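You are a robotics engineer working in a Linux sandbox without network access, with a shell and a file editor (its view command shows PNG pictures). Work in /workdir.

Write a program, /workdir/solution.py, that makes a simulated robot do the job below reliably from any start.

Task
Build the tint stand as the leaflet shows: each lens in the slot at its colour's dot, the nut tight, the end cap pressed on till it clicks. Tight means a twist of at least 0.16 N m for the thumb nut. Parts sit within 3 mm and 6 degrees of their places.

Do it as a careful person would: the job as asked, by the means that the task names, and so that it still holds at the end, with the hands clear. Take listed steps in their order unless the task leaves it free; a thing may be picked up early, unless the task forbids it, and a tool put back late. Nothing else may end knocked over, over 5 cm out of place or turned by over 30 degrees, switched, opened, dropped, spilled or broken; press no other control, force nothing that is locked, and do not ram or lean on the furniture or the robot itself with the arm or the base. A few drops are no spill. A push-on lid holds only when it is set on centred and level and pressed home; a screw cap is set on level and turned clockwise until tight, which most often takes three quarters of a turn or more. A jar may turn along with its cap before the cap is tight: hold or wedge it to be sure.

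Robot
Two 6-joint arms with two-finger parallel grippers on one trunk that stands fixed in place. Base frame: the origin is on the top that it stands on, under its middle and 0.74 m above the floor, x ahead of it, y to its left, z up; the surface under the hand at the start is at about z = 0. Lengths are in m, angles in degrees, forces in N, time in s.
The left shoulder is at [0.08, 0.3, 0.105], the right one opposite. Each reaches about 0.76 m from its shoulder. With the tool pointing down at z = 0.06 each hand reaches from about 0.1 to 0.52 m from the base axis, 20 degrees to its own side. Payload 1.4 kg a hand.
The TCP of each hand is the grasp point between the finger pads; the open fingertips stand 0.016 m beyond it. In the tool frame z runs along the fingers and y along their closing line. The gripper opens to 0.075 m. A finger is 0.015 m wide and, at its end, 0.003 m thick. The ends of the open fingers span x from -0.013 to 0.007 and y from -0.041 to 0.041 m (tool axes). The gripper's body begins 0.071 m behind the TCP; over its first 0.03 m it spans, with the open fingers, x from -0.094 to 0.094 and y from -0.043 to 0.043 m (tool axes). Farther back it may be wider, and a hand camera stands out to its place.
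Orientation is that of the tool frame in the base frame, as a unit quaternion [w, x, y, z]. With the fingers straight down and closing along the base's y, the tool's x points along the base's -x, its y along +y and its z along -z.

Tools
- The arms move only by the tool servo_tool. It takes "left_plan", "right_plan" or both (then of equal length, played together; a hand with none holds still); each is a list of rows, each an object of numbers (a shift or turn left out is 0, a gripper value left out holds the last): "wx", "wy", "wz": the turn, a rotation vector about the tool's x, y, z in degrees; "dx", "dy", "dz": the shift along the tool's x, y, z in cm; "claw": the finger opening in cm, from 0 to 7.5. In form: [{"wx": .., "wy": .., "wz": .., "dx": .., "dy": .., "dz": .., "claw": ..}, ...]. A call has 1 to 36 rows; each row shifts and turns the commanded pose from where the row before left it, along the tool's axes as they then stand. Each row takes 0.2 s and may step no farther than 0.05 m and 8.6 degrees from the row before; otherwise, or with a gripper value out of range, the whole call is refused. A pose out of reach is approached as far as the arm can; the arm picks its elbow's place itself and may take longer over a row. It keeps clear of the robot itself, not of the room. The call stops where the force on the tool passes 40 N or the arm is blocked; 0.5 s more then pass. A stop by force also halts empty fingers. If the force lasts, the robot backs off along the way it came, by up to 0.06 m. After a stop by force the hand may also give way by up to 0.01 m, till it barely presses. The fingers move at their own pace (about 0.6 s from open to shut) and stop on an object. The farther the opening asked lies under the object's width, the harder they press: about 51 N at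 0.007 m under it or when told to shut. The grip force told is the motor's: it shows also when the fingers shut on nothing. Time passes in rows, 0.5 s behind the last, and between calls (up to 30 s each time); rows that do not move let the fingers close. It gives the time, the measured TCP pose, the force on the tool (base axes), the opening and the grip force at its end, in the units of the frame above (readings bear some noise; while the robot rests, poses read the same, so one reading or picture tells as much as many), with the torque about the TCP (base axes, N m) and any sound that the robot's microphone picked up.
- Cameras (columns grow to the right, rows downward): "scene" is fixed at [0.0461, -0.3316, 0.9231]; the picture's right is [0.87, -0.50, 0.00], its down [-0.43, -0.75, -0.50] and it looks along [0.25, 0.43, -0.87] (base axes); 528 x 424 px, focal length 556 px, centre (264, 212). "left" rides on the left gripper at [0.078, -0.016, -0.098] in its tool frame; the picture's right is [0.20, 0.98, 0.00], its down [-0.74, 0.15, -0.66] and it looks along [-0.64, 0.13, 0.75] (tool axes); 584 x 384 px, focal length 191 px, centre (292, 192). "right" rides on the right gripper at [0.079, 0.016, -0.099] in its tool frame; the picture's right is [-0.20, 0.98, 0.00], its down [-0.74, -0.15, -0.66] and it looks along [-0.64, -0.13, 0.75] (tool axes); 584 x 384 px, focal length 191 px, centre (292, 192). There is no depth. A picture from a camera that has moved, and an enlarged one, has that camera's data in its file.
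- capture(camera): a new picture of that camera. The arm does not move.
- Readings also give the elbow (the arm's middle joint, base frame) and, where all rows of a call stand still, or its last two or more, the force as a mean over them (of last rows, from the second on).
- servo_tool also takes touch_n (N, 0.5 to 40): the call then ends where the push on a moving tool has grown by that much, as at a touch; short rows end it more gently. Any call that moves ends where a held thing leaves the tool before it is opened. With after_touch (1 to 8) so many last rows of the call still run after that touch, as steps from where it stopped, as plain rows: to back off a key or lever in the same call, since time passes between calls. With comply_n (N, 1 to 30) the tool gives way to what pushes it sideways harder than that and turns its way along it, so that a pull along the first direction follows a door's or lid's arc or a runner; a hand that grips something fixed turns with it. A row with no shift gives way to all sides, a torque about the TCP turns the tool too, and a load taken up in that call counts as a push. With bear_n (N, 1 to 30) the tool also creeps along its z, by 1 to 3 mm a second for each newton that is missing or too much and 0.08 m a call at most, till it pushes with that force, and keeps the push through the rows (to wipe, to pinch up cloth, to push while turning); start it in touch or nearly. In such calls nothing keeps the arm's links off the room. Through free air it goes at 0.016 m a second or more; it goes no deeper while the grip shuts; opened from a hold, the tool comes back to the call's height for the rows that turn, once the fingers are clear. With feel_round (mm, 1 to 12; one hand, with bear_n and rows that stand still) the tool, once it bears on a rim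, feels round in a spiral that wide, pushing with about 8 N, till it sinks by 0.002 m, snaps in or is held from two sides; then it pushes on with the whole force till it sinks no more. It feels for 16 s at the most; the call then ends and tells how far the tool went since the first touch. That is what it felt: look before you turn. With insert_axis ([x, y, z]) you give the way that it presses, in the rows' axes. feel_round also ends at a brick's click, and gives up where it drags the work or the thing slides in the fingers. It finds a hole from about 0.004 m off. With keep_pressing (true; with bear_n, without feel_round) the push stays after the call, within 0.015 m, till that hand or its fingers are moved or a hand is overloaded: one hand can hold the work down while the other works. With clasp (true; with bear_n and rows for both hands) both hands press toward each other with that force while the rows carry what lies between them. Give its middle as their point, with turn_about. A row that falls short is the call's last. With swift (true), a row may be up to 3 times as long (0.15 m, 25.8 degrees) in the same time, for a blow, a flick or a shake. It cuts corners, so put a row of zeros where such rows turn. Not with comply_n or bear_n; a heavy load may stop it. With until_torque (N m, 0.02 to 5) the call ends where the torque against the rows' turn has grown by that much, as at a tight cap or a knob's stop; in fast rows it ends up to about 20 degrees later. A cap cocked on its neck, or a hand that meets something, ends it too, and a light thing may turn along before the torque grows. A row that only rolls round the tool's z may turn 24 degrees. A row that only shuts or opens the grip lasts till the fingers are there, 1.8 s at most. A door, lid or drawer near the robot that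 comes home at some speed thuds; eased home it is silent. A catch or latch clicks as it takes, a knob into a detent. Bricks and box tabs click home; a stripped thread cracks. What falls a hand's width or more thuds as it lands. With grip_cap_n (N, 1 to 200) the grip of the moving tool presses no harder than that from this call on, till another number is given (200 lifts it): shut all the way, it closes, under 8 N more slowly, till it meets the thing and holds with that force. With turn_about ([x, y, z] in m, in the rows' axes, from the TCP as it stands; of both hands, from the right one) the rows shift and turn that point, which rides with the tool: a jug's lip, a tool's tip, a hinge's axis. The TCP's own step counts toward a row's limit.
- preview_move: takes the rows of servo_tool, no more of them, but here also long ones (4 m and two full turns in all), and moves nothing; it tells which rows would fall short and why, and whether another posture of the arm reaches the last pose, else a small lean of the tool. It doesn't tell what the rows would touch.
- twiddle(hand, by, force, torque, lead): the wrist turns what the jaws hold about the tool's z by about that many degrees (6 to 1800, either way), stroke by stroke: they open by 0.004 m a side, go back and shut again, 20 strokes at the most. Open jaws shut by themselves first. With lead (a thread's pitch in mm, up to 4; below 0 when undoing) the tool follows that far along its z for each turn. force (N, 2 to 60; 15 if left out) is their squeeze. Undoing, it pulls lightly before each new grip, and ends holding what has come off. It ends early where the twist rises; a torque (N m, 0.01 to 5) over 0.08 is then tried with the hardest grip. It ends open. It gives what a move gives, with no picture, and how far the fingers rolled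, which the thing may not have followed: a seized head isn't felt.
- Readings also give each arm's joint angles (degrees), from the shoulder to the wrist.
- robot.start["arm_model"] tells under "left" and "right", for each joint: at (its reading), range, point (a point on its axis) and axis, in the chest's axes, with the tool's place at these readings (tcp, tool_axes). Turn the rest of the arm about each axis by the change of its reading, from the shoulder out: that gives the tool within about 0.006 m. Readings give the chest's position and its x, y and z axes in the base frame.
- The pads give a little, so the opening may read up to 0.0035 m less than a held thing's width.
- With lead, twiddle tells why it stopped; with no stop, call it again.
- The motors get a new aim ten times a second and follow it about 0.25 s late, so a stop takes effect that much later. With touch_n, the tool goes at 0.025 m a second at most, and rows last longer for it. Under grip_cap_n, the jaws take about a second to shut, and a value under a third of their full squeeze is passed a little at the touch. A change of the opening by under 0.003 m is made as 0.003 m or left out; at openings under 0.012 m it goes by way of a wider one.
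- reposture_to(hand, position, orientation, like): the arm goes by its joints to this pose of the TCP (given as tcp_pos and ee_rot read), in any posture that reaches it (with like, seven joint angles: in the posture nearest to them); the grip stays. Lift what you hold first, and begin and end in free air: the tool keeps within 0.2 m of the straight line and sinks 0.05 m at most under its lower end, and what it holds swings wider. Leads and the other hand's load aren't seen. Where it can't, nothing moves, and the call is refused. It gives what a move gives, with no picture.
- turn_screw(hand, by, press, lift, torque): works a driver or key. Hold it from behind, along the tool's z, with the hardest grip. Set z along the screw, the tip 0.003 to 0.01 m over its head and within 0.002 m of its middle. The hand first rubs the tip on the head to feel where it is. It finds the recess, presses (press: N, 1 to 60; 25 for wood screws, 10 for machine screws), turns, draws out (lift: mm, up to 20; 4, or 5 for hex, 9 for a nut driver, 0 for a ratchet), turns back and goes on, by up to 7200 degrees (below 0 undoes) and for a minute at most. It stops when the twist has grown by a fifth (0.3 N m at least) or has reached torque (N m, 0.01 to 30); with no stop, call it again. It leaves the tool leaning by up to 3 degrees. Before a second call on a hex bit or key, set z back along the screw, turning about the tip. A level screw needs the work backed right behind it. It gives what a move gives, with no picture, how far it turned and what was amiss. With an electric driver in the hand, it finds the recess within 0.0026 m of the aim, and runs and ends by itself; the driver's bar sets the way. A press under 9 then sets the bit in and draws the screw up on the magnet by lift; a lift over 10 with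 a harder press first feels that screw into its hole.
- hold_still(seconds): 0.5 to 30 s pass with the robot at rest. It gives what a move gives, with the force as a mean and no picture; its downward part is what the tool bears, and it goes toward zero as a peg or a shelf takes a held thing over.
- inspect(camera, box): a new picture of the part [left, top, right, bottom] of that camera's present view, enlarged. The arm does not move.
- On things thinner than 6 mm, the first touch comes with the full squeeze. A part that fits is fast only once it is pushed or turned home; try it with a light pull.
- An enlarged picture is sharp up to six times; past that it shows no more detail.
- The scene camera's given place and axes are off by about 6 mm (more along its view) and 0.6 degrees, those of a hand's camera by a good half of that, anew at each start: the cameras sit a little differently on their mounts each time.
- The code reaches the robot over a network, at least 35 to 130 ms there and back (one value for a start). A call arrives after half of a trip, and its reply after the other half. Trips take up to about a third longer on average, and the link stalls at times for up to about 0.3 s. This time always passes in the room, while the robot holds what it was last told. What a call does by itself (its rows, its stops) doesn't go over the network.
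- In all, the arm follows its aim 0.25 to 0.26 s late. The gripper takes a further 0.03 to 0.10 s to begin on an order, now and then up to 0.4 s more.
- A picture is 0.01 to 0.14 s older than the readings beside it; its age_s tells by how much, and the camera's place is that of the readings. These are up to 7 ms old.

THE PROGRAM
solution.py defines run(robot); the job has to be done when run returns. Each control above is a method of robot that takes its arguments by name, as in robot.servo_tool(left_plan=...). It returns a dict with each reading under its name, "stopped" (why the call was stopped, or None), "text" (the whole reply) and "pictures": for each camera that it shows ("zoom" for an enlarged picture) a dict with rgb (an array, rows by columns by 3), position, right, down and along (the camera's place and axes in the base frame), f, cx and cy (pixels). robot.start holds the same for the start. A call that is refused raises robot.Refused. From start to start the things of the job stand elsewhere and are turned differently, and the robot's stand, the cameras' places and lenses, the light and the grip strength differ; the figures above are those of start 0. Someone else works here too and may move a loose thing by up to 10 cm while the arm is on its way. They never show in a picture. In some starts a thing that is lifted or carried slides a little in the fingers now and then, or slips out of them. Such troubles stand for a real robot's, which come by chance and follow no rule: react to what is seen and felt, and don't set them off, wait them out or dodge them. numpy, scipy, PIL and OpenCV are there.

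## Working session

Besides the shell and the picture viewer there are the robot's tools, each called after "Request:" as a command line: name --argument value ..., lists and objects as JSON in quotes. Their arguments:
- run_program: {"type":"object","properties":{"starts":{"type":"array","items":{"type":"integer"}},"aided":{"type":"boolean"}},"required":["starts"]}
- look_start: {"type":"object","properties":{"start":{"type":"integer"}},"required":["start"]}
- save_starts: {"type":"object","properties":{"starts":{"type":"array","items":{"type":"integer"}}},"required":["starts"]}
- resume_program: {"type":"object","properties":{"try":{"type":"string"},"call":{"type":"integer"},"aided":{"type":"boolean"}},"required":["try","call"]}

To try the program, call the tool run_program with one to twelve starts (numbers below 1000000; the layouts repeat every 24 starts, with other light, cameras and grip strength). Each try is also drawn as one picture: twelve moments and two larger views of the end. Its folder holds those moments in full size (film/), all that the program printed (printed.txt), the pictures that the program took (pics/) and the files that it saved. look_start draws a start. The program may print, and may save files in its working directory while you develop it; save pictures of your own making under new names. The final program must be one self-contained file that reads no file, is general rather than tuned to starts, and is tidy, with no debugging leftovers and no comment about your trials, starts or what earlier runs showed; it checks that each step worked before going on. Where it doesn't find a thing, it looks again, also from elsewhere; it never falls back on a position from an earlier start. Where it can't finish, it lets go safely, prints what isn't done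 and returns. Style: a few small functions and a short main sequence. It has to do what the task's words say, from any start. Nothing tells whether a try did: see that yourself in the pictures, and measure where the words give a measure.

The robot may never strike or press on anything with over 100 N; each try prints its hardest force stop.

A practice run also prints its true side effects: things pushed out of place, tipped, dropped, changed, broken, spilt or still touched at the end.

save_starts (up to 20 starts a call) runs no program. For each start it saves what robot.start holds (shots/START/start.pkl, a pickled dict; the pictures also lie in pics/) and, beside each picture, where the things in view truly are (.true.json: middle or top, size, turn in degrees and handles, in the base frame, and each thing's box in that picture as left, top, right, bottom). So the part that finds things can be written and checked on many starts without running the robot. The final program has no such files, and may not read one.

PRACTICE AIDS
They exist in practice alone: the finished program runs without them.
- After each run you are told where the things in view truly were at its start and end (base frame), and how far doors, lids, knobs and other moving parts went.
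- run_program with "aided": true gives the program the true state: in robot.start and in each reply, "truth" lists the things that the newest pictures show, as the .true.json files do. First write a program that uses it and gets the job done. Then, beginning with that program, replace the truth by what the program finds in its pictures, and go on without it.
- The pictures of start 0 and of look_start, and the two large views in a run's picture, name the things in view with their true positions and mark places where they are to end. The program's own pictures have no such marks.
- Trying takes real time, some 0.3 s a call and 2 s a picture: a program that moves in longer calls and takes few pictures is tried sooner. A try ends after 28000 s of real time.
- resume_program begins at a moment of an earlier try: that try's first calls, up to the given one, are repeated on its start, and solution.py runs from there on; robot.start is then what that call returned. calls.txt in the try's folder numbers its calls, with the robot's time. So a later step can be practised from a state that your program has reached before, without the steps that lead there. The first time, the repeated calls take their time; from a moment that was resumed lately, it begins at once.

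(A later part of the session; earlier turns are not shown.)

```bash
cd /workdir && wc -l src/*.py && cat src/a_base.py src/b_arm.py
```

```text
  241 src/a_base.py
  157 src/b_arm.py
  180 src/c_move.py
  226 src/d_see.py
  226 src/e_find.py
  108 src/f_plan.py
  196 src/g_handle.py
  282 src/h_build.py
  179 src/i_fallen.py
  119 src/j_lens.py
  102 src/k_main.py
 2016 total
"""Builds the tint stand as its leaflet shows.

The hand cameras find the parts by fitting their edges. One Kalman filter holds the poses of
all things together with the errors of both arms, so every picture also calibrates the arms.
"""
from contextlib import suppress
from itertools import product

import cv2
import numpy as np
from numpy.linalg import inv, norm
from scipy.optimize import linear_sum_assignment
from scipy.spatial import ConvexHull
from scipy.spatial.transform import Rotation

MM, DEG = 0.001, np.pi / 180


class Trouble(Exception):
    """A step did not work out."""


# ---------------------------------------------------------------- poses (4 x 4, also stacked)

def shift(x=0.0, y=0.0, z=0.0):
    offset = np.stack(np.broadcast_arrays(x, y, z), -1)
    pose = np.tile(np.eye(4), offset.shape[:-1] + (1, 1))
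    pose[..., :3, 3] = offset
    return pose


def turn(axis, degrees):
    i, j = {"x": (1, 2), "y": (2, 0), "z": (0, 1)}[axis]
    angle = np.radians(degrees)
    pose = np.tile(np.eye(4), angle.shape + (1, 1))
    pose[..., i, i] = pose[..., j, j] = np.cos(angle)
    pose[..., j, i], pose[..., i, j] = np.sin(angle), -np.sin(angle)
    return pose


def twist(v):
    """The pose of a shift and a rotation vector."""
    v = np.array(v, float)
    pose = shift(v[..., 0], v[..., 1], v[..., 2])
    turns = Rotation.from_rotvec(v[..., 3:].reshape(-1, 3)).as_matrix()
    pose[..., :3, :3] = turns.reshape(v.shape[:-1] + (3, 3))
    return pose


def untwist(pose):
    turns = Rotation.from_matrix(pose[..., :3, :3].reshape(-1, 3, 3)).as_rotvec()
    return np.concatenate([origin(pose), turns.reshape(pose.shape[:-2] + (3,))], -1)


def origin(pose):
    return pose[..., :3, 3]


def rotate(pose, vectors):
    return vectors @ pose[..., :3, :3].swapaxes(-1, -2)


def apply(pose, points):
    return rotate(pose, points) + origin(pose)[..., None, :]


def bearing(pose):
    return np.arctan2(pose[..., 1, 0], pose[..., 0, 0]) / DEG


def unit(v):
    return v / (norm(v, axis=-1, keepdims=True) + 1e-12)


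def spread(across, up, tilt, yaw):
    """Standard deviations of a pose, from millimetres and degrees."""
    return np.array([across * MM, across * MM, up * MM, tilt * DEG, tilt * DEG, yaw * DEG])


HERE, FLIP = np.eye(4), turn("y", 180)


# ---------------------------------------------------------------- shapes

def circle(radius, x=0.0, y=0.0):
    angle = np.arange(48) * 7.5 * DEG
    return np.c_[x + radius * np.cos(angle), y + radius * np.sin(angle)]


def oblong(x0, x1, y0, y1):
    return np.array([(x0, y0), (x1, y0), (x1, y1), (x0, y1)])


def flatted(radius, flat):
    """A D section, its flat toward x."""
    angle = np.linspace(1, -1, 33) * (np.pi - np.arccos(flat / radius))
    return radius * np.c_[-np.cos(angle), np.sin(angle)]


def level(section, z):
    return np.c_[section, np.full(len(section), z)]


def trace(corners, closed=True):
    """Edge points along a polyline, as rows of place and direction."""
    corners = np.array(corners, float)
    corners = np.r_[corners, corners[:1]] if closed else corners
    steps = np.diff(corners, axis=0)
    ends = np.r_[0, np.cumsum(norm(steps, axis=1))]
    count = int(np.clip(ends[-1] / (2 * MM), 2, 56))
    along = (np.arange(count) + 0.5) * ends[-1] / count
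    i = np.searchsorted(ends, along) - 1
    return np.c_[corners[i] + unit(steps[i]) * (along - ends[i])[:, None], unit(steps[i])]


def moved(pose, edges):
    return np.concatenate([apply(pose, edges[:, :3]), rotate(pose, edges[:, 3:])], -1)


class Solid:
    """The convex hull of some corners."""

    def __init__(self, corners):
        self.corners = np.array(corners)
        self.planes = np.unique(ConvexHull(self.corners).equations.round(7), axis=0)
        self.middle = self.corners.mean(0, keepdims=True)
        self.radius = norm(self.corners - self.middle, axis=1).max()

    def heights(self, points):
        return points @ self.planes[:, :3].T + self.planes[:, 3]

    def gap(self, other, poses):
        """A lower bound of the distance to another solid at these poses in this one's frame."""
        theirs = self.heights(apply(poses, other.corners)).min(-2).max(-1)
        mine = other.heights(apply(inv(poses), self.corners)).min(-2).max(-1)
        return np.maximum(theirs, mine)

    def hides(self, points, eye, grown):
        start, end = self.heights(points) - grown, self.heights(eye) - grown
        cross = start / (start - end + 1e-12)
        enter = np.where(start > end, cross, 0).max(1)
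        leave = np.where(start > end, 1, cross).min(1)
        return (np.maximum(enter, 0) < leave) & (end.max() > 0)


class Prism(Solid):
    """A section drawn out along the z of a pose."""

    def __init__(self, section, low, high, pose=HERE):
        self.section, self.ends, self.pose = section, (low, high), pose
        coarse = section[::3] if len(section) == 48 else section
        super().__init__(apply(pose, np.r_[level(coarse, low), level(coarse, high)]))
        self.rims = [moved(pose, trace(level(section, z))) for z in self.ends]

    def sides(self, eye):
        """The two edges that bound its outline as seen from the eye."""
        eye = apply(inv(self.pose), eye)[0, :2] @ [1, 1j]
        angle = np.angle((self.section @ [1, 1j] - eye) / -eye)
        return [moved(self.pose, trace([[*self.section[i], z] for z in self.ends], False))
                for i in (angle.argmin(), angle.argmax())]


def block(x0, x1, y0, y1, z0, z1):
    return Prism(oblong(x0, x1, y0, y1), z0, z1)


def rod(radius, low, high):
    return Prism(circle(radius), low, high)


def ring(radius, z, x=0.0):
    return trace(level(circle(radius, x), z))


class Shape:
    """Solids and the edges drawn on them; for parts also the grip's height, width and depth, and the way back from it."""

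    def __init__(self, solids, marks=(), grip=0.0, width=0.0, mass=0.0, depth=0.0, back=0.06):
        self.solids, self.marks, self.mass = solids, list(marks), mass
        self.grip, self.width, self.depth, self.back = grip, width, shift(z=depth), shift(z=-back)
        self.corners = np.vstack([solid.corners for solid in solids])
        self.radius = norm(self.corners[:, :2], axis=1).max()
        self.height = max(points[:, 2].max() for points in [self.corners, *marks])
        self.on_side = shift(-self.height / 2, 0, self.radius) @ turn("y", 90)

    def edges(self, eye):
        prisms = [solid for solid in self.solids if isinstance(solid, Prism)]
        return np.vstack(self.marks + [e for p in prisms for e in p.rims + p.sides(eye)])


PLATE, SLOT_DEPTH, SHOULDER, STUD_TOP, LENS_MIDDLE = 0.014, 0.010, 0.168, 0.199, 0.0295
DOTS = {"large tier": ["red", "orange", "yellow", "green", "teal", "blue", "purple", "pink"],
        "small tier": ["grey", "brown", "grey", "brown"]}
SLOT_RADIUS, DOT_BEYOND = {"large tier": 0.06005, "small tier": 0.03105}, 0.00955
CENTRE = shift(z=LENS_MIDDLE)
RACK_PLACES = [shift(x, y, 0.006) for y in (-0.024, 0.024) for x in (-0.058, 0, 0.058)]


def spokes(kind):
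    return turn("z", np.linspace(0, 360, len(DOTS[kind]), endpoint=False))


def tier_shape(kind, radius, mass):
    slot = SLOT_RADIUS[kind]
    marks = np.r_[ring(0.00535, PLATE, slot + DOT_BEYOND),
                  trace(level(oblong(slot - 0.0023, slot + 0.0023, -0.0093, 0.0093), PLATE))]
    hole = trace(level(flatted(0.0063, 0.00355), 0.0299))
    return Shape([rod(radius, 0, PLATE), rod(0.0138, PLATE, 0.0299)],
                 [hole, *moved(spokes(kind), marks)], 0.019, 0.0276, mass)


def stand_shape(flat=None):
    """The shaft counts as round until its flat has been found."""
    shaft = flatted(0.006, flat) if flat else circle(0.006)
    corners = [trace([[*shaft[i], PLATE], [*shaft[i], SHOULDER]], False) for i in (0, -1) if flat]
    return Shape([rod(0.060, 0, 0.0117), Prism(shaft, PLATE, SHOULDER), rod(0.0038, SHOULDER + 2 * MM, 0.1973)],
                 [ring(0.0583, PLATE), ring(0.003, STUD_TOP), *corners], 0.135, 0.0108, 1.3, 0.012)


def leaflet_shape():
    face = [(0, 0.211, 0.003), (0, -0.211, 0.003), (0.124, -0.211, 0.268), (0.124, 0.211, 0.268)]
    return Shape([Solid(face + [(0.2, 0.211, 0), (0.2, -0.211, 0)])],
                 [trace([face[i - 1], face[i]], False)[::2] for i in range(4)])


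LENS = [Prism(circle(0.021), -0.002, 0.002, CENTRE @ turn("x", 90)), block(-0.009, 0.009, -0.002, 0.002, 0, 0.0105)]
SHAPES = {
    "stand": stand_shape(),
    "keyed stand": stand_shape(0.0032),
    "large tier": tier_shape("large tier", 0.078, 0.2),
    "small tier": tier_shape("small tier", 0.048, 0.08),
    "collar": Shape([rod(0.020, 0.0005, 0.0135)], [ring(0.0066, 0.0137)], 0.005, 0.040),
    "spacer": Shape([rod(0.011, 0.0003, 0.0277)], [ring(0.0066, 0.0278)], 0.012, 0.022),
    "drum": Shape([rod(0.019, 0.0005, 0.0255)], [ring(0.0066, 0.0257)], 0.010, 0.038),
    "nut": Shape([rod(0.01406, 0.0042, 0.0153), rod(0.0075, 0, 0.0042)], [ring(0.0049, 0.0153)], 0.008, 0.0282),
    "cap": Shape([rod(0.0085, 0, 0.0127)], [ring(0.0055, 0.0157)], 0.0055, 0.017),
    "lens": Shape(LENS, [], 0.037, 0.004, back=0.035),
    "lens by its rim": Shape(LENS, [], -0.003, 0.042, back=0.035),
    "rack": Shape([block(-0.083, 0.083, -0.0385, 0.0385, 0, PLATE)]),
    "leaflet": leaflet_shape(),
}


# ---------------------------------------------------------------- the arms' build

SIDES = {"left": 1, "right": -1}
LOWEST, HIGHEST = np.array([-148, -88, 20, -88, -88, -118]), np.array([148, 118, 175, 88, 88, 118])
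WRIST_TO_TOOL, TIP = FLIP @ shift(0.044, 0, 0.1662), shift(0.002, 0, 0.0145)
MOUNTS = {1: twist([0.0788, -0.016, -0.0995, -0.5995, -0.4883, 1.3038]),
          -1: twist([0.0788, 0.016, -0.0995, -0.5152, -0.6327, 1.6902])}
FINGER_PROFILE = [(0.0145, -0.004, 0.003), (-0.0135, -0.027, 0.008), (-0.038, -0.052, 0.018), (-0.056, -0.094, 0.024)]
LINKS = [block(-0.04, 0.04, -0.05, 0.05, 0.05, 0.3), block(-0.04, 0.28, -0.045, 0.045, -0.02, 0.1),
         block(-0.04, 0.04, -0.04, 0.04, -0.11, 0.04)]
HAND = [block(-0.096, 0.012, -0.044, 0.044, -0.085, -0.071), block(-0.093, -0.012, -0.032, 0.032, -0.2, -0.085),
        block(-0.012, 0.066, -0.025, 0.025, -0.135, -0.108)]
CAMERA_BODY = block(-0.014, 0.014, -0.014, 0.014, -0.03, 0.002)
TABLE, MAST = block(-0.1, 0.9, -0.9, 0.9, -0.05, 0), rod(0.06, 0, 0.8)
FOOT = [block(-0.04, 0.04, -0.105, 0.105, -0.105, -0.09), rod(0.07, -0.105, 0.05)]


def finger_solids(sign):
    cuts = [level(oblong(back, 0.0065, 0, sign * thick), z) for z, back, thick in FINGER_PROFILE]
    carriage = block(-0.094, 0.008, -sign * 0.038, sign * 0.024, -0.071, -0.06)
    return [Solid(np.r_[a, b]) for a, b in zip(cuts, cuts[1:])] + [carriage]


FINGERS = {sign: finger_solids(sign) for sign in (1, -1)}


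def fingers_shape(width):
    """The outline of the open fingertips as their own hand's camera sees it."""
    marks = []
    for sign in (1, -1):
        outer = [(0.0065, sign * (width / 2 + thick), z) for z, _, thick in FINGER_PROFILE[:3]]
        inner = [(back, sign * width / 2, z) for z, back, _ in FINGER_PROFILE[:2]]
        marks += [trace(outer, False), trace([(0.0065, sign * width / 2, 0.0145)] + inner, False)]
    return Shape([Solid(np.vstack(marks)[:, :3] - [0.01, 0, 0.002])], marks)


def arm_base(side):
    return shift(0.06, 0.3 * side, 0.105)


def forward(side, q):
    """The frames of upper arm, forearm, wrist and tool at these joint angles."""
    q = np.moveaxis(q, -1, 0)
    upper = arm_base(side) @ turn("z", q[0]) @ shift(0.02) @ turn("y", q[1])
    fore = upper @ shift(z=0.264) @ turn("y", q[2] - 90)
    wrist = fore @ shift(0.245, 0, 0.06) @ turn("y", q[3] - 90)
    return upper, fore, wrist, wrist @ shift(z=-0.074) @ turn("x", q[4]) @ turn("z", q[5]) @ WRIST_TO_TOOL


def inverse(side, tool):
    wrist = inv(arm_base(side)) @ tool @ inv(WRIST_TO_TOOL)
    x, y, z = np.moveaxis(origin(wrist), -1, 0)
    pan = np.arctan2(y, x)
    m = turn("z", -pan / DEG) @ wrist
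    pitch = np.arctan2(m[..., 0, 2], m[..., 2, 2])
    out, up = np.hypot(x, y) - 0.02 + 0.074 * np.sin(pitch), z + 0.074 * np.cos(pitch)
    a, b = 0.264, np.hypot(0.245, 0.06)
    bend = np.arccos(np.clip((out ** 2 + up ** 2 - a * a - b * b) / (2 * a * b), -1, 1))
    shoulder = np.arctan2(out, up) - np.arctan2(b * np.sin(bend), a + b * np.cos(bend))
    elbow = bend + np.arctan2(0.06, 0.245)
    return np.stack([pan, shoulder, elbow, pitch + np.pi - shoulder - elbow, np.arcsin(np.clip(-m[..., 1, 2], -1, 1)),
                     np.arctan2(m[..., 1, 0], m[..., 1, 1])], -1) / DEG


def weight_torques(side, q, load):
    """What the links and a load put on the three pitch joints, in N m."""
    upper, fore, wrist, tool = forward(side, q)
    pivots = [origin(frame) for frame in (upper, fore, wrist)]
    masses = [(1.4, (pivots[0] + pivots[1]) / 2, 0), (1.0, (pivots[1] + pivots[2]) / 2, 1), (0.45, pivots[2], 2),
              (0.4, origin(wrist @ shift(z=-0.074)), 2), (0.7, origin(tool @ shift(-0.04, 0, -0.085)), 2), (load, origin(tool), 2)]
    torques = np.zeros(np.shape(q))
    for j, pivot in enumerate(pivots):
        moment = sum(np.cross(place - pivot, [0, 0, -9.81 * mass]) for mass, place, link in masses if link >= j)
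        torques[..., j + 1] = (moment * upper[..., :3, 1]).sum(-1)
    return torques


# ---------------------------------------------------------------- what is believed

class Belief:
    """A Gaussian over the arms' errors and the things' poses."""

    def __init__(self):
        self.mean, self.cov = np.zeros(0), np.zeros((0, 0))

    def grow(self, sigma, mean=0.0):
        start = len(self.mean)
        self.mean = np.r_[self.mean, np.broadcast_to(mean, len(sigma))]
        self.cov = np.pad(self.cov, (0, len(sigma)))
        self.loosen(slice(start, None), sigma)
        return slice(start, len(self.mean))

    def saved(self):
        return self.mean.copy(), self.cov.copy()

    def loosen(self, slot, sigma, keep=1.0):
        self.mean[slot] *= keep
        self.cov[slot] *= keep
        self.cov[:, slot] *= keep
        self.cov[slot, slot] += np.diag(np.square(sigma))

    @staticmethod
    def linearise(pose_of, x):
        """A pose that depends on the state, and the derivative of its twist."""
        pose = pose_of(x)
        return pose, untwist(inv(pose) @ pose_of(x + 1e-6 * np.eye(len(x)))).T / 1e-6

    def put(self, thing, parent, place, sigma):
        """Sets a thing at a place in its parent's frame; the place may depend on the state."""
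        change = np.eye(len(self.mean))
        if callable(place):
            place, change[thing.slot] = self.linearise(place, self.mean)
        else:
            change[thing.slot] = 0
        self.cov = change @ self.cov @ change.T
        self.mean[thing.slot] = 0
        self.loosen(thing.slot, sigma)
        thing.parent, thing.place = parent, place


class Thing:
    """A part; place is None while it has not been found."""

    def __init__(self, belief, kind):
        self.belief, self.kind, self.shape = belief, kind, SHAPES.get(kind)
        self.slot = belief.grow(np.zeros(6))
        self.parent = self.place = self.colour = self.lost_at = None
        self.tint = np.zeros(3)

    def pose(self, x=None):
        x = self.belief.mean if x is None else x
        own = self.place @ twist(x[..., self.slot])
        return own if self.parent is None else self.parent.pose(x) @ own

    def seat(self):
        """Its pose, but without the play that it has in a slot."""
        return self.parent.pose() @ self.place if isinstance(self.parent, Thing) else self.pose()

    def lose(self):
        self.lost_at = origin(self.pose())
        self.parent, self.place, self.shape = None, None, SHAPES[self.kind]

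    def known(self):
        return self.place is not None and (not isinstance(self.parent, Thing) or self.parent.known())

    def root(self):
        """The arm that carries it, or the thing on the table that it belongs to."""
        return self.parent.root() if isinstance(self.parent, Thing) else self.parent or self

    def solids(self, x=None):
        pose = self.pose(x)
        return [(solid, pose) for solid in self.shape.solids]

    def __str__(self):
        return f"{self.colour} {self.kind}" if self.colour else self.kind
```

```bash
cd /workdir && cat src/c_move.py src/f_plan.py
```

```text
# ---------------------------------------------------------------- one arm

STICTION = np.array([0.05, 0.15, 0.15, 0.45, 0.42, 0.45])
WOBBLE = spread(0.9, 0.9, 0.22, 0.22)
ROW_KEYS, ROW_UNITS = ("dx", "dy", "dz", "wx", "wy", "wz"), np.repeat([100, 1 / DEG], 3)
STRIDE, SWING = 0.04, 7 * DEG


def eased(count):
    share = np.linspace(0, 1, int(1.5 * count) + 3)[1:, None]
    return share * share * (3 - 2 * share)


def glide(side, start, end):
    """Rows of joint angles that go evenly from one posture to another."""
    tools = forward(side, np.linspace(start, end, 11))[-1]
    steps = norm(untwist(inv(tools[:-1]) @ tools[1:]).reshape(-1, 2, 3), axis=2)
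    return start + (end - start) * eased(10 * (steps / [STRIDE, SWING]).max())


def straight(start, end, stride):
    """Rows of poses that go straight from one pose to another."""
    step = untwist(inv(start) @ end)
    return start @ twist(step * eased(max(norm(step[:3]) / stride, norm(step[3:]) / SWING)))


class Arm:
    """Moves one arm by its joint readings q, and knows where those truly put it."""

    def __init__(self, robot, belief, name):
        self.robot, self.belief, self.name, self.side = robot, belief, name, SIDES[name]
        self.offsets = belief.grow([1.4, 1.4, 1.9, 1.9, 1.5, 1.5])
        self.sag = belief.grow([0, 0.03, 0.1, 0.2, 0, 0], [0, 0.03, 0.38, 0.72, 0, 0])
        self.seating = belief.grow(spread(4.5, 0.7, 0.02, 0))
        self.mount = belief.grow(spread(3.5, 3.5, 0.35, 0.35))
        self.wobble = belief.grow(WOBBLE)
        self.held = self.held_width = self.table = self.q = None
        self.way_back = []
        self.read(robot.start)
        self.restart()

    def restart(self):
        """The commanded pose is the measured one now."""
        self.sent, self.aim = forward(self.side, self.q)[-1], self.q
        self.bias, self.heading = np.zeros(6), np.zeros(6)

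    def read(self, reply):
        w, x, y, z = reply[self.name + "_ee_rot"]
        tool = twist([*reply[self.name + "_tcp_pos"], *Rotation.from_quat([x, y, z, w]).as_rotvec()])
        q = inverse(self.side, tool)
        if self.q is not None:
            keep = np.exp(-norm(q - self.q) / 50)
            self.belief.loosen(self.wobble, WOBBLE * np.sqrt(1 - keep ** 2), keep)
        self.q, self.width, self.reply = q, reply[self.name + "_grip_width"], reply

    def joint_error(self, q, x):
        load = 0.35 * self.held.shape.mass if self.held else 0
        return x[..., self.offsets] + x[..., self.sag] * weight_torques(self.side, q, load)

    def frames(self, q, x=None):
        x = self.belief.mean if x is None else x
        seating = twist(x[..., self.seating])
        *links, tool = [seating @ frame for frame in forward(self.side, q + self.joint_error(q, x))]
        return *links, tool @ twist(x[..., self.wobble])

    def pose(self, x=None):
        return self.frames(self.q, x)[-1]

    def camera(self, x=None):
        x = self.belief.mean if x is None else x
        return self.pose(x) @ MOUNTS[self.side] @ twist(x[..., self.mount])

    def calibrated(self):
        """Whether the tool's tilt is known to a degree."""
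        jac = self.belief.linearise(self.pose, self.belief.mean)[1][3:]
        return np.linalg.eigvalsh(jac @ self.belief.cov @ jac.T)[1] < DEG ** 2

    def exact_reading(self, tool):
        """The joint readings at which the tool truly has this pose."""
        x = self.belief.mean
        true = inverse(self.side, inv(twist(x[self.seating])) @ tool @ inv(twist(x[self.wobble])))
        return true - self.joint_error(true - self.joint_error(true, x), x)

    def leeway(self, q):
        """Degrees left to each joint's limits, which hold for its reading and for its true angle."""
        true = q + self.joint_error(q, self.belief.mean)
        return np.minimum(np.minimum(q, true) - LOWEST, HIGHEST - np.maximum(q, true))

    def reading(self, tool):
        """The same, but the tool leans outward about its tips where the wrist cannot bend far enough."""
        for _ in range(8):
            q = self.exact_reading(tool)
            tips = shift(*np.moveaxis(origin(tool @ TIP), -1, 0)) @ turn("z", q[..., 0])
            tool = tips @ turn("y", 0.45 * np.minimum(self.leeway(q)[..., 3] - 2.5, 0) * (q[..., 3] > 0)) @ inv(tips) @ tool
        return q

    def solids(self, q, width, x=None):
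        *links, tool = self.frames(q, x)
        fingers = [(solid, tool @ shift(y=sign * width / 2)) for sign in FINGERS for solid in FINGERS[sign]]
        return [*zip(LINKS, links), *fingers, *[(solid, tool) for solid in HAND], (CAMERA_BODY, tool @ MOUNTS[self.side])]

    def picture(self, box=None):
        if box is None:
            return Picture(self, self.robot.capture(camera=self.name)["pictures"][self.name])
        return Picture(self, self.robot.inspect(camera=self.name, box=[float(v) for v in box])["pictures"]["zoom"])

    def row(self, q):
        """The servo row that brings the readings to q, making up for the joints' friction."""
        self.heading = np.clip(self.heading + (q - self.aim) / 0.1, -1, 1)
        command = forward(self.side, np.clip(q + self.bias + STICTION * self.heading, LOWEST, HIGHEST))[-1]
        step = untwist(inv(self.sent) @ command) * ROW_UNITS
        self.sent, self.aim = command, q
        return dict(zip(ROW_KEYS, step.tolist()))

    def servo(self, rows, **options):
        self.read(self.robot.servo_tool(**{self.name + "_plan": rows}, **options))

    def play(self, path, rest=3, **options):
        """Runs through rows of joint readings; tells whether one of the options ended that early."""
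        path = np.vstack([path] + [path[-1]] * rest)
        for first in range(0, len(path), 36):
            before = self.sent, self.aim
            try:
                self.servo([self.row(q) for q in path[first:first + 36]], **options)
            except self.robot.Refused as refusal:
                self.sent, self.aim = before
                raise Trouble(refusal) from None
            stopped = self.reply["stopped"]
            if stopped or "out of reach" in self.reply["text"]:
                note("stop", self.reply["text"])
                self.restart()
                if not options or not stopped or "limit" in stopped:
                    raise Trouble(f"the {self.name} arm was stopped: {stopped or 'out of reach'}")
                return True
        return False

    def rebase(self):
        """Takes the lag that is left in free air for the joints' bias."""
        self.bias, self.aim = self.bias + self.aim - self.q, self.q

    def push(self, *tools, stride=0.006):
        """Goes straight through these true poses, whatever it touches; gives how far short it ends."""
        tools = [self.frames(self.aim)[-1], *tools]
        self.play(self.reading(np.vstack([straight(a, b, stride) for a, b in zip(tools, tools[1:])])))
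        return origin(tools[-1]) - origin(self.pose())

    def reach(self, tool, stride=0.02, within=1 * MM):
        """Goes straight to a true pose in free air."""
        for _ in range(4):
            short = self.push(tool, stride=stride)
            self.rebase()
            if norm(short) < within:
                break

    def step(self, before=HERE, after=HERE):
        """Moves the commanded pose by a step given in the world's frame (before) or the tool's (after)."""
        return self.push(before @ self.frames(self.aim)[-1] @ after, stride=0.01)

    def feel_down(self, force, seek):
        """Presses straight down, seeking a hole within so many millimetres, until the hand sinks no more.

        Tells whether something clicked."""
        self.servo([{}] * 3, bear_n=force, feel_round=seek, insert_axis=(-self.pose()[2, :3]).tolist())
        self.restart()
        heard = self.reply["text"].partition("heard:")[2].split("\n")[0]
        return "snap" in heard or "click" in heard

    def grip(self, width):
        """Sets the opening, unless the hand holds something."""
        if not self.held:
            self.servo([{"claw": 100 * width}], grip_cap_n=200)

    def empty(self):
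        return not self.held or self.width < max(self.held_width - 0.004, 0.0016)

    def tool_for(self, pose):
        """The tool's pose that brings the held thing to this pose."""
        return pose @ inv(self.held.pose()) @ self.pose()


# ---------------------------------------------------------------- keeping clear

HIGH = np.array([0, -12, 86, 84, 0, 0])
AZIMUTHS = np.arange(-180, 180, 7.5)
LEANS, SIDEWAYS = [28, 14, 42, 0, -14, -26, -34], [65, 80, 95, -90]
ROOMY = 0.03


def posture(arm, pan, tip, roll):
    """A high posture, mirrored for the right arm."""
    return HIGH + arm.side * np.array([pan, 0, 0, 0, tip, roll], float)


def grasps(shape, azimuths, lean=LEANS[0]):
    """Poses of the tool in a thing's frame; it leans so that the wrist stays within its range high up."""
    depth = shape.depth @ shift(z=0.004 * (np.abs(lean) > 60))
    return shift(z=shape.grip) @ turn("z", azimuths) @ turn("y", -lean) @ FLIP @ inv(TIP) @ depth


def solids_of(things):
    """Solids with their poses and the extra room they need."""
    return [(*pair, 0) for thing in things for pair in thing.solids()]


def obstacles(scene, arm, spared=()):
    other = scene.other(arm)
    things = [thing for thing in scene.found() if thing.root() is not arm and thing not in spared]
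    return solids_of(things) + [(*pair, 0) for pair in scene.fixtures()] + [(*pair, 0.035) for pair in other.solids(other.q, other.width)]


def clearance(arm, q, width, room):
    """The least gap between the arm with its load and the solids of the room, for each row of readings."""
    own, gaps = arm.solids(q, width)[1:], np.full(len(q), ROOMY)
    if arm.held:
        own += [(solid, arm.frames(q)[-1] @ inv(arm.pose()) @ pose) for solid, pose in arm.held.solids()]
    middles = np.vstack([apply(pose, solid.middle) for solid, pose, _ in room])
    radii = np.array([solid.radius + extra for solid, _, extra in room])
    for mine, poses in own:
        apart = norm(apply(poses, mine.middle) - middles, axis=2) - radii - mine.radius
        for k in np.flatnonzero((apart < gaps[:, None]).any(0)):
            (theirs, pose, extra), near = room[k], apart[:, k] < gaps
            gaps[near] = np.minimum(gaps[near], theirs.gap(mine, inv(pose) @ poses[near]) - extra)
    return gaps


def rate(scene, arm, exact, passing, width, spared=(), grazed=()):
    """How well the arm can take each choice of tool poses; minus infinity where it cannot.

    Poses that it only passes may lean a little. It may graze the table and some things. After troubles, chance has a say."""
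    q = arm.exact_reading(np.stack(exact + passing, 1))
    leeway = arm.leeway(q)
    leeway[:, len(exact):, 3] += 12
    slack, scores = leeway.min((1, 2)), np.full(len(q), -np.inf)
    ok = slack > 3
    gaps, grazes = [clearance(arm, q[ok].reshape(-1, 6), width, room).reshape(-1, q.shape[1]).min(1) / MM
                    for room in (obstacles(scene, arm, [*spared, *grazed]), solids_of(grazed) + [(TABLE, HERE, 0)])]
    comfort = 0.5 * np.log(np.minimum(slack[ok], 15)) - abs(q[ok, :, 5]).max(1) / 200 + np.minimum(grazes - 2, 0) / 3
    scores[ok] = np.where((gaps > 3) & (grazes > (-6 if grazed else -2.5)), np.log(np.maximum(gaps, 3) * MM) + comfort, -np.inf)
    return scores + scene.random.normal(0, 0.3 * scene.troubles, len(q))


def best_of(scores, what):
    """The index of the best score."""
    scores = np.array(scores)
    if scores.max() == -np.inf:
        raise Trouble(f"no pose to {what}")
    return np.unravel_index(scores.argmax(), scores.shape)


def detours(scene, arm, goal):
    """Lists of postures to pass through, the plainest first, each with the share of the usual room it has to keep."""
    def lifted(q, share):
        return q + share * (HIGH - q) * [0, 1, 1, 1, 0, 0]

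    def way_out(q, scale):
        up, back, share = scene.random.uniform(0, [0.05, 0.06, 1.2])
        out = arm.reading(shift(z=up) @ arm.frames(q)[-1] @ shift(z=-back))
        return list(np.clip([out, lifted(out, share) + scene.random.normal(0, scale, 6)], LOWEST + 4, HIGHEST - 4))
    for a, b in (0, 0), (0.4, 0), (0, 0.4), (0.4, 0.4), (1, 0), (0, 1), (1, 1):
        yield [lifted(q, share) for q, share in ((arm.aim, a), (goal, b)) if share], 1
    for need in np.linspace(0, 1, 160):
        yield way_out(arm.aim, 20 * need) + way_out(goal, 20 * need)[::-1], min(1.3 - need, 1)
    for need in np.linspace(0, 1, 40):
        yield arm.way_back + way_out(goal, 20 * need)[::-1], 0.6 - need / 2


def travel(scene, arm, goal):
    """Takes the arm to these joint readings by a way that has room all along."""
    room = obstacles(scene, arm) + [(TABLE, HERE, 0)]
    ends = clearance(arm, np.array([arm.aim, goal]), arm.width, room)
    for vias, care in detours(scene, arm, goal):
        stops = [arm.aim, *vias, goal]
        path = np.vstack([arm.aim] + [glide(arm.side, a, b) for a, b in zip(stops, stops[1:])])
        checked = np.r_[(path[:-1] + path[1:]) / 2, path]
        tips = origin(forward(arm.side, checked)[-1])
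        growing = ends - 0.3 * abs(ends) + 0.15 * care * norm(tips[:, None] - tips[[len(path) - 1, -1]], axis=2)
        if (clearance(arm, checked, arm.width, room) >= np.minimum(growing.min(1), 0.02 * care)).all():
            arm.way_back = stops[::-1]
            arm.play(path[1:])
            return arm.rebase()
    raise Trouble(f"no free way for the {arm.name} arm")


def park(scene, arm):
    """Out of the other arm's way, with the camera on the middle of the table."""
    travel(scene, arm, posture(arm, -5, -20, -55))
```

```bash
cd /workdir && cat src/g_handle.py
```

```text
# ---------------------------------------------------------------- looking round, picking up, setting down

LOOKOUTS = [(45, -35, 105), (-5, -35, 105), (-5, 35, -105), (20, -15, 80), (-25, -30, 85), (15, 20, -85)]
LIFT, STATION = shift(z=0.028), np.array([0.24, 0])


def wake(scene):
    """Lifts the hands off the table and finds how their cameras sit."""
    for arm in scene.arms:
        x, y, _ = origin(arm.pose())
        lifted = shift(x, y, 0.28) @ turn("z", arm.q[0]) @ turn("y", -30) @ turn("z", arm.q[5]) @ FLIP
        arm.play(glide(arm.side, arm.q, arm.reading(lifted)))
        park(scene, arm)
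        for width in 0.075, 0.035:
            arm.grip(width)
            calibrate_mount(scene, arm)


def missing(scene):
    return [thing for thing in scene.things if (not thing.tint.any() if thing.kind == "lens" else not thing.known())]


def survey(scene, thorough=False):
    """Looks from high up, and again from elsewhere, until everything is found."""
    for (count, lookouts), arm in product(enumerate([LOOKOUTS[:3], LOOKOUTS[3:], LOOKOUTS]), scene.arms):
        if not (missing(scene) or thorough and count == 0):
            return
        arm.grip(0.013)
        for lookout in lookouts:
            if missing(scene) or thorough and count == 0:
                travel(scene, arm, posture(arm, *lookout + scene.random.normal(0, 3 * count, 3)))
                scan(scene, arm)
        park(scene, arm)
    if missing(scene):
        raise Trouble("cannot find the " + ", ".join(map(str, missing(scene))))


def look(scene, arm, *things, around=None):
    """Takes one enlarged picture and fits these things to it: the quality, False or None (hidden) for each."""
    around = np.vstack([apply(thing.pose(), thing.shape.corners) for thing in things]) if around is None else around
    picture = scene.zoom(arm, around)
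    return [scene.track(picture, thing) for thing in things]


def look_twice(scene, *things, around=None):
    """Looks with both cameras; gives for each thing the quality of the better fit, 0 where it is not found in place."""
    return [max(a or 0, b or 0) for a, b in zip(*[look(scene, arm, *things, around=around) for arm in scene.arms])]


def confirm(scene, arm, thing):
    """Refines where a thing is; a loose one that has gone from there counts as lost."""
    root = thing if thing.root() in scene.arms else thing.root()
    if look(scene, arm, root) == [False]:
        if root.parent is None and root.shape is not SHAPES["keyed stand"]:
            root.lose()
        raise Trouble(f"the {root} is not where it was")
    if thing is not root:
        look(scene, arm, thing)


def opening(thing):
    return min(thing.shape.width + (0.014 if thing.kind == "lens" else 0.026), 0.075)


def rate_tools(scene, arm, thing, exact, spared=(), grazed=()):
    """How well the arm can take some poses and grip or release a thing at the last, with the ways there and up."""
    last, back = exact[-1], thing.shape.back
    return rate(scene, arm, exact, [last @ (back + HERE) / 2, last @ back, LIFT @ last], opening(thing), [thing, *spared], grazed)


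def pick(scene, arm, thing, grasp, sway=HERE):
    """Grips a thing with the tool at this pose in its frame, and lifts it a little or has the other hand let go of it."""
    giver = thing.parent
    arm.grip(opening(thing))
    travel(scene, arm, arm.reading(thing.seat() @ sway @ grasp @ thing.shape.back))
    for back in 0.02, 0:
        before = origin(thing.pose())
        confirm(scene, arm, thing)
        if norm(origin(thing.pose()) - before) > 0.02:
            raise Trouble(f"the {thing} has moved")
        arm.reach(thing.seat() @ sway @ grasp @ shift(z=-back), within=0.002)
    arm.grip(0)
    if abs(arm.width - thing.shape.width + MM) > 0.0024:
        let_go(arm, thing)
        if thing.kind == "lens" and giver not in scene.arms and scene.troubles:
            thing.lose()
        raise Trouble(f"missed the {thing}")
    scene.belief.put(thing, arm, inv(grasp), IN_HAND * (thing.shape.width > 0.01 or [1, 0.25, 1, 0.4, 1, 0.4]))
    arm.held, arm.held_width = thing, arm.width
    if giver in scene.arms:
        let_go(giver, thing, giver.width + 0.012)
        park(scene, giver)
    else:
        arm.reach(LIFT @ arm.pose(), 0.01, 0.005)
    check_hold(scene, arm)


def check_hold(scene, arm):
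    """Measures how the held thing sits in the fingers."""
    if arm.empty() or look(scene, arm, arm.held) == [False]:
        raise Trouble(f"the {arm.held} does not sit right in the hand")


def let_go(arm, thing, width=None):
    arm.held = None
    arm.grip(width or opening(thing))
    arm.step(after=thing.shape.back)
    arm.rebase()


def plan(scene, thing, places, yaws, leans, spared=()):
    """The arm, the grasp and the yaw that suit both where a round thing is and the places it has to pass."""
    poses, scores = [grasps(thing.shape, AZIMUTHS, lean) for lean in leans], []
    steps = np.round((AZIMUTHS[:, None] + yaws + 180) / 7.5).astype(int) % len(AZIMUTHS)
    for arm, k in product(scene.arms, range(len(leans))):
        placing = rate_tools(scene, arm, thing, [place @ poses[k] for place in places], spared)
        scores.append(rate_tools(scene, arm, thing, [thing.pose() @ poses[k]])[:, None] + placing[steps] - 0.2 * k)
        if thing.shape is SHAPES["keyed stand"]:
            scores[-1][abs(np.sin(AZIMUTHS * DEG)) > 0.4] = -np.inf
        if thing.kind in DOTS:
            scores[-1] -= (yaws / 70) ** 2
    a, k, g, y = best_of(np.reshape(scores, (2, len(leans), *steps.shape)), f"move the {thing}")
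    return scene.arms[a], poses[k][g], turn("z", yaws[y])


def touch_down(arm, place, step=3 * MM):
    """Lowers the held thing from over a place until it rests on something."""
    for depth in np.arange(0, 0.016, step):
        if arm.push(arm.tool_for(shift(z=-depth) @ place), stride=0.003)[2] < -1.2 * MM:
            return


def carry_to(scene, thing, place, yaws=AZIMUTHS):
    """Moves a thing to a place on the table, where it may be turned by any of these yaws."""
    choices = (yaws, LEANS[:1] if thing is scene.stand else LEANS) if upright(thing) else (np.zeros(1), SIDEWAYS)
    arm, grasp, turned = plan(scene, thing, [shift(z=0.01) @ place, place], *choices)
    pick(scene, arm, thing, grasp)
    set_down(scene, arm, place @ turned)
    park(scene, arm)


def set_down(scene, arm, place):
    """Puts the held thing on the table at this pose."""
    def resting(x):
        pose = thing.pose(x)
        return shift(pose[..., 0, 3], pose[..., 1, 3]) @ turn("z", bearing(pose @ inv(place))) @ shift(*-place[:2, 3]) @ place
    thing = arm.held
    travel(scene, arm, arm.reading(arm.tool_for(shift(z=0.03) @ place)))
    check_hold(scene, arm)
    arm.reach(arm.tool_for(shift(z=0.008) @ place), 0.01, 0.0015)
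    touch_down(arm, place)
    scene.belief.put(thing, None, resting, spread(3, 0.2, 0.1, 3))
    let_go(arm, thing)
    confirm(scene, arm, thing)


def put_aside(scene, arm):
    """Stands the held part on the table or, where the hand cannot, lays it down as it sits in the fingers."""
    part = arm.held
    scene.belief.loosen(part.slot, IN_HAND)
    look_twice(scene, part)
    places = (shift(*STATION) if part is scene.stand else vacant_place(scene, part)) @ turn("z", AZIMUTHS)
    scores = rate_tools(scene, arm, part, [arm.tool_for(places)])
    if scores.max() > -np.inf:
        return set_down(scene, arm, places[scores.argmax()])
    tools = shift(z=0.025) @ places[0] @ grasps(part.shape, AZIMUTHS)
    travel(scene, arm, arm.reading(tools[best_of(rate_tools(scene, arm, part, [tools]), f"put the {part} down")]))
    touch_down(arm, shift(z=0.002 - min(apply(part.pose(), part.shape.corners)[:, 2].min(), 0.025)) @ part.pose())
    part.lose()
    let_go(arm, part)


def free_gap(scene, spots, needs):
    """For each spot, the least room left to the things listed with the distance they need from it."""
    gaps = [np.ones(len(spots))]
    for solids, need in needs:
        for solid, pose in solids:
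            gaps.append(solid.heights(apply(inv(pose), level(spots, 0.006))).max(1) - need)
    return np.min(gaps, 0)


def vacant_place(scene, part):
    """A free place near a part and well away from the station, turned toward its arm as the stand is or lying across."""
    spots, size, (x, y, _) = grid((0.16, -0.52), (0.46, 0.53), 0.02), part.shape.radius, origin(part.pose())
    others = [pair for thing in scene.found() if thing is not part for pair in thing.solids()[:1]] + scene.fixtures()
    room = np.minimum(free_gap(scene, spots, [(others, size)]), norm(spots - STATION, axis=1) - 0.11 - size)
    base = origin(arm_base(part.parent.side if part.parent in scene.arms else np.sign(y)))[:2]
    awkward = np.maximum(abs(norm(spots - base, axis=1) - 0.29) - 0.05, 0) + (spots[:, 1] * base[1] < 0)
    score = np.minimum(room, 0.06) + 3 * np.minimum(room - 0.015, 0) - 0.05 * norm(spots - [x, y], axis=1) - 0.5 * awkward
    spot = spots[(score + scene.random.normal(0, 0.004 * scene.troubles, len(spots))).argmax()]
    outward, to_station = np.angle(([spot, STATION] - base) @ [1, 1j], True)
    if part.parent is None and not upright(part):
        return shift(*spot) @ turn("z", outward + scene.random.choice([-80, 80])) @ part.shape.on_side
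    return shift(*spot) @ turn("z", bearing(scene.stand.pose()) + outward - to_station)
```

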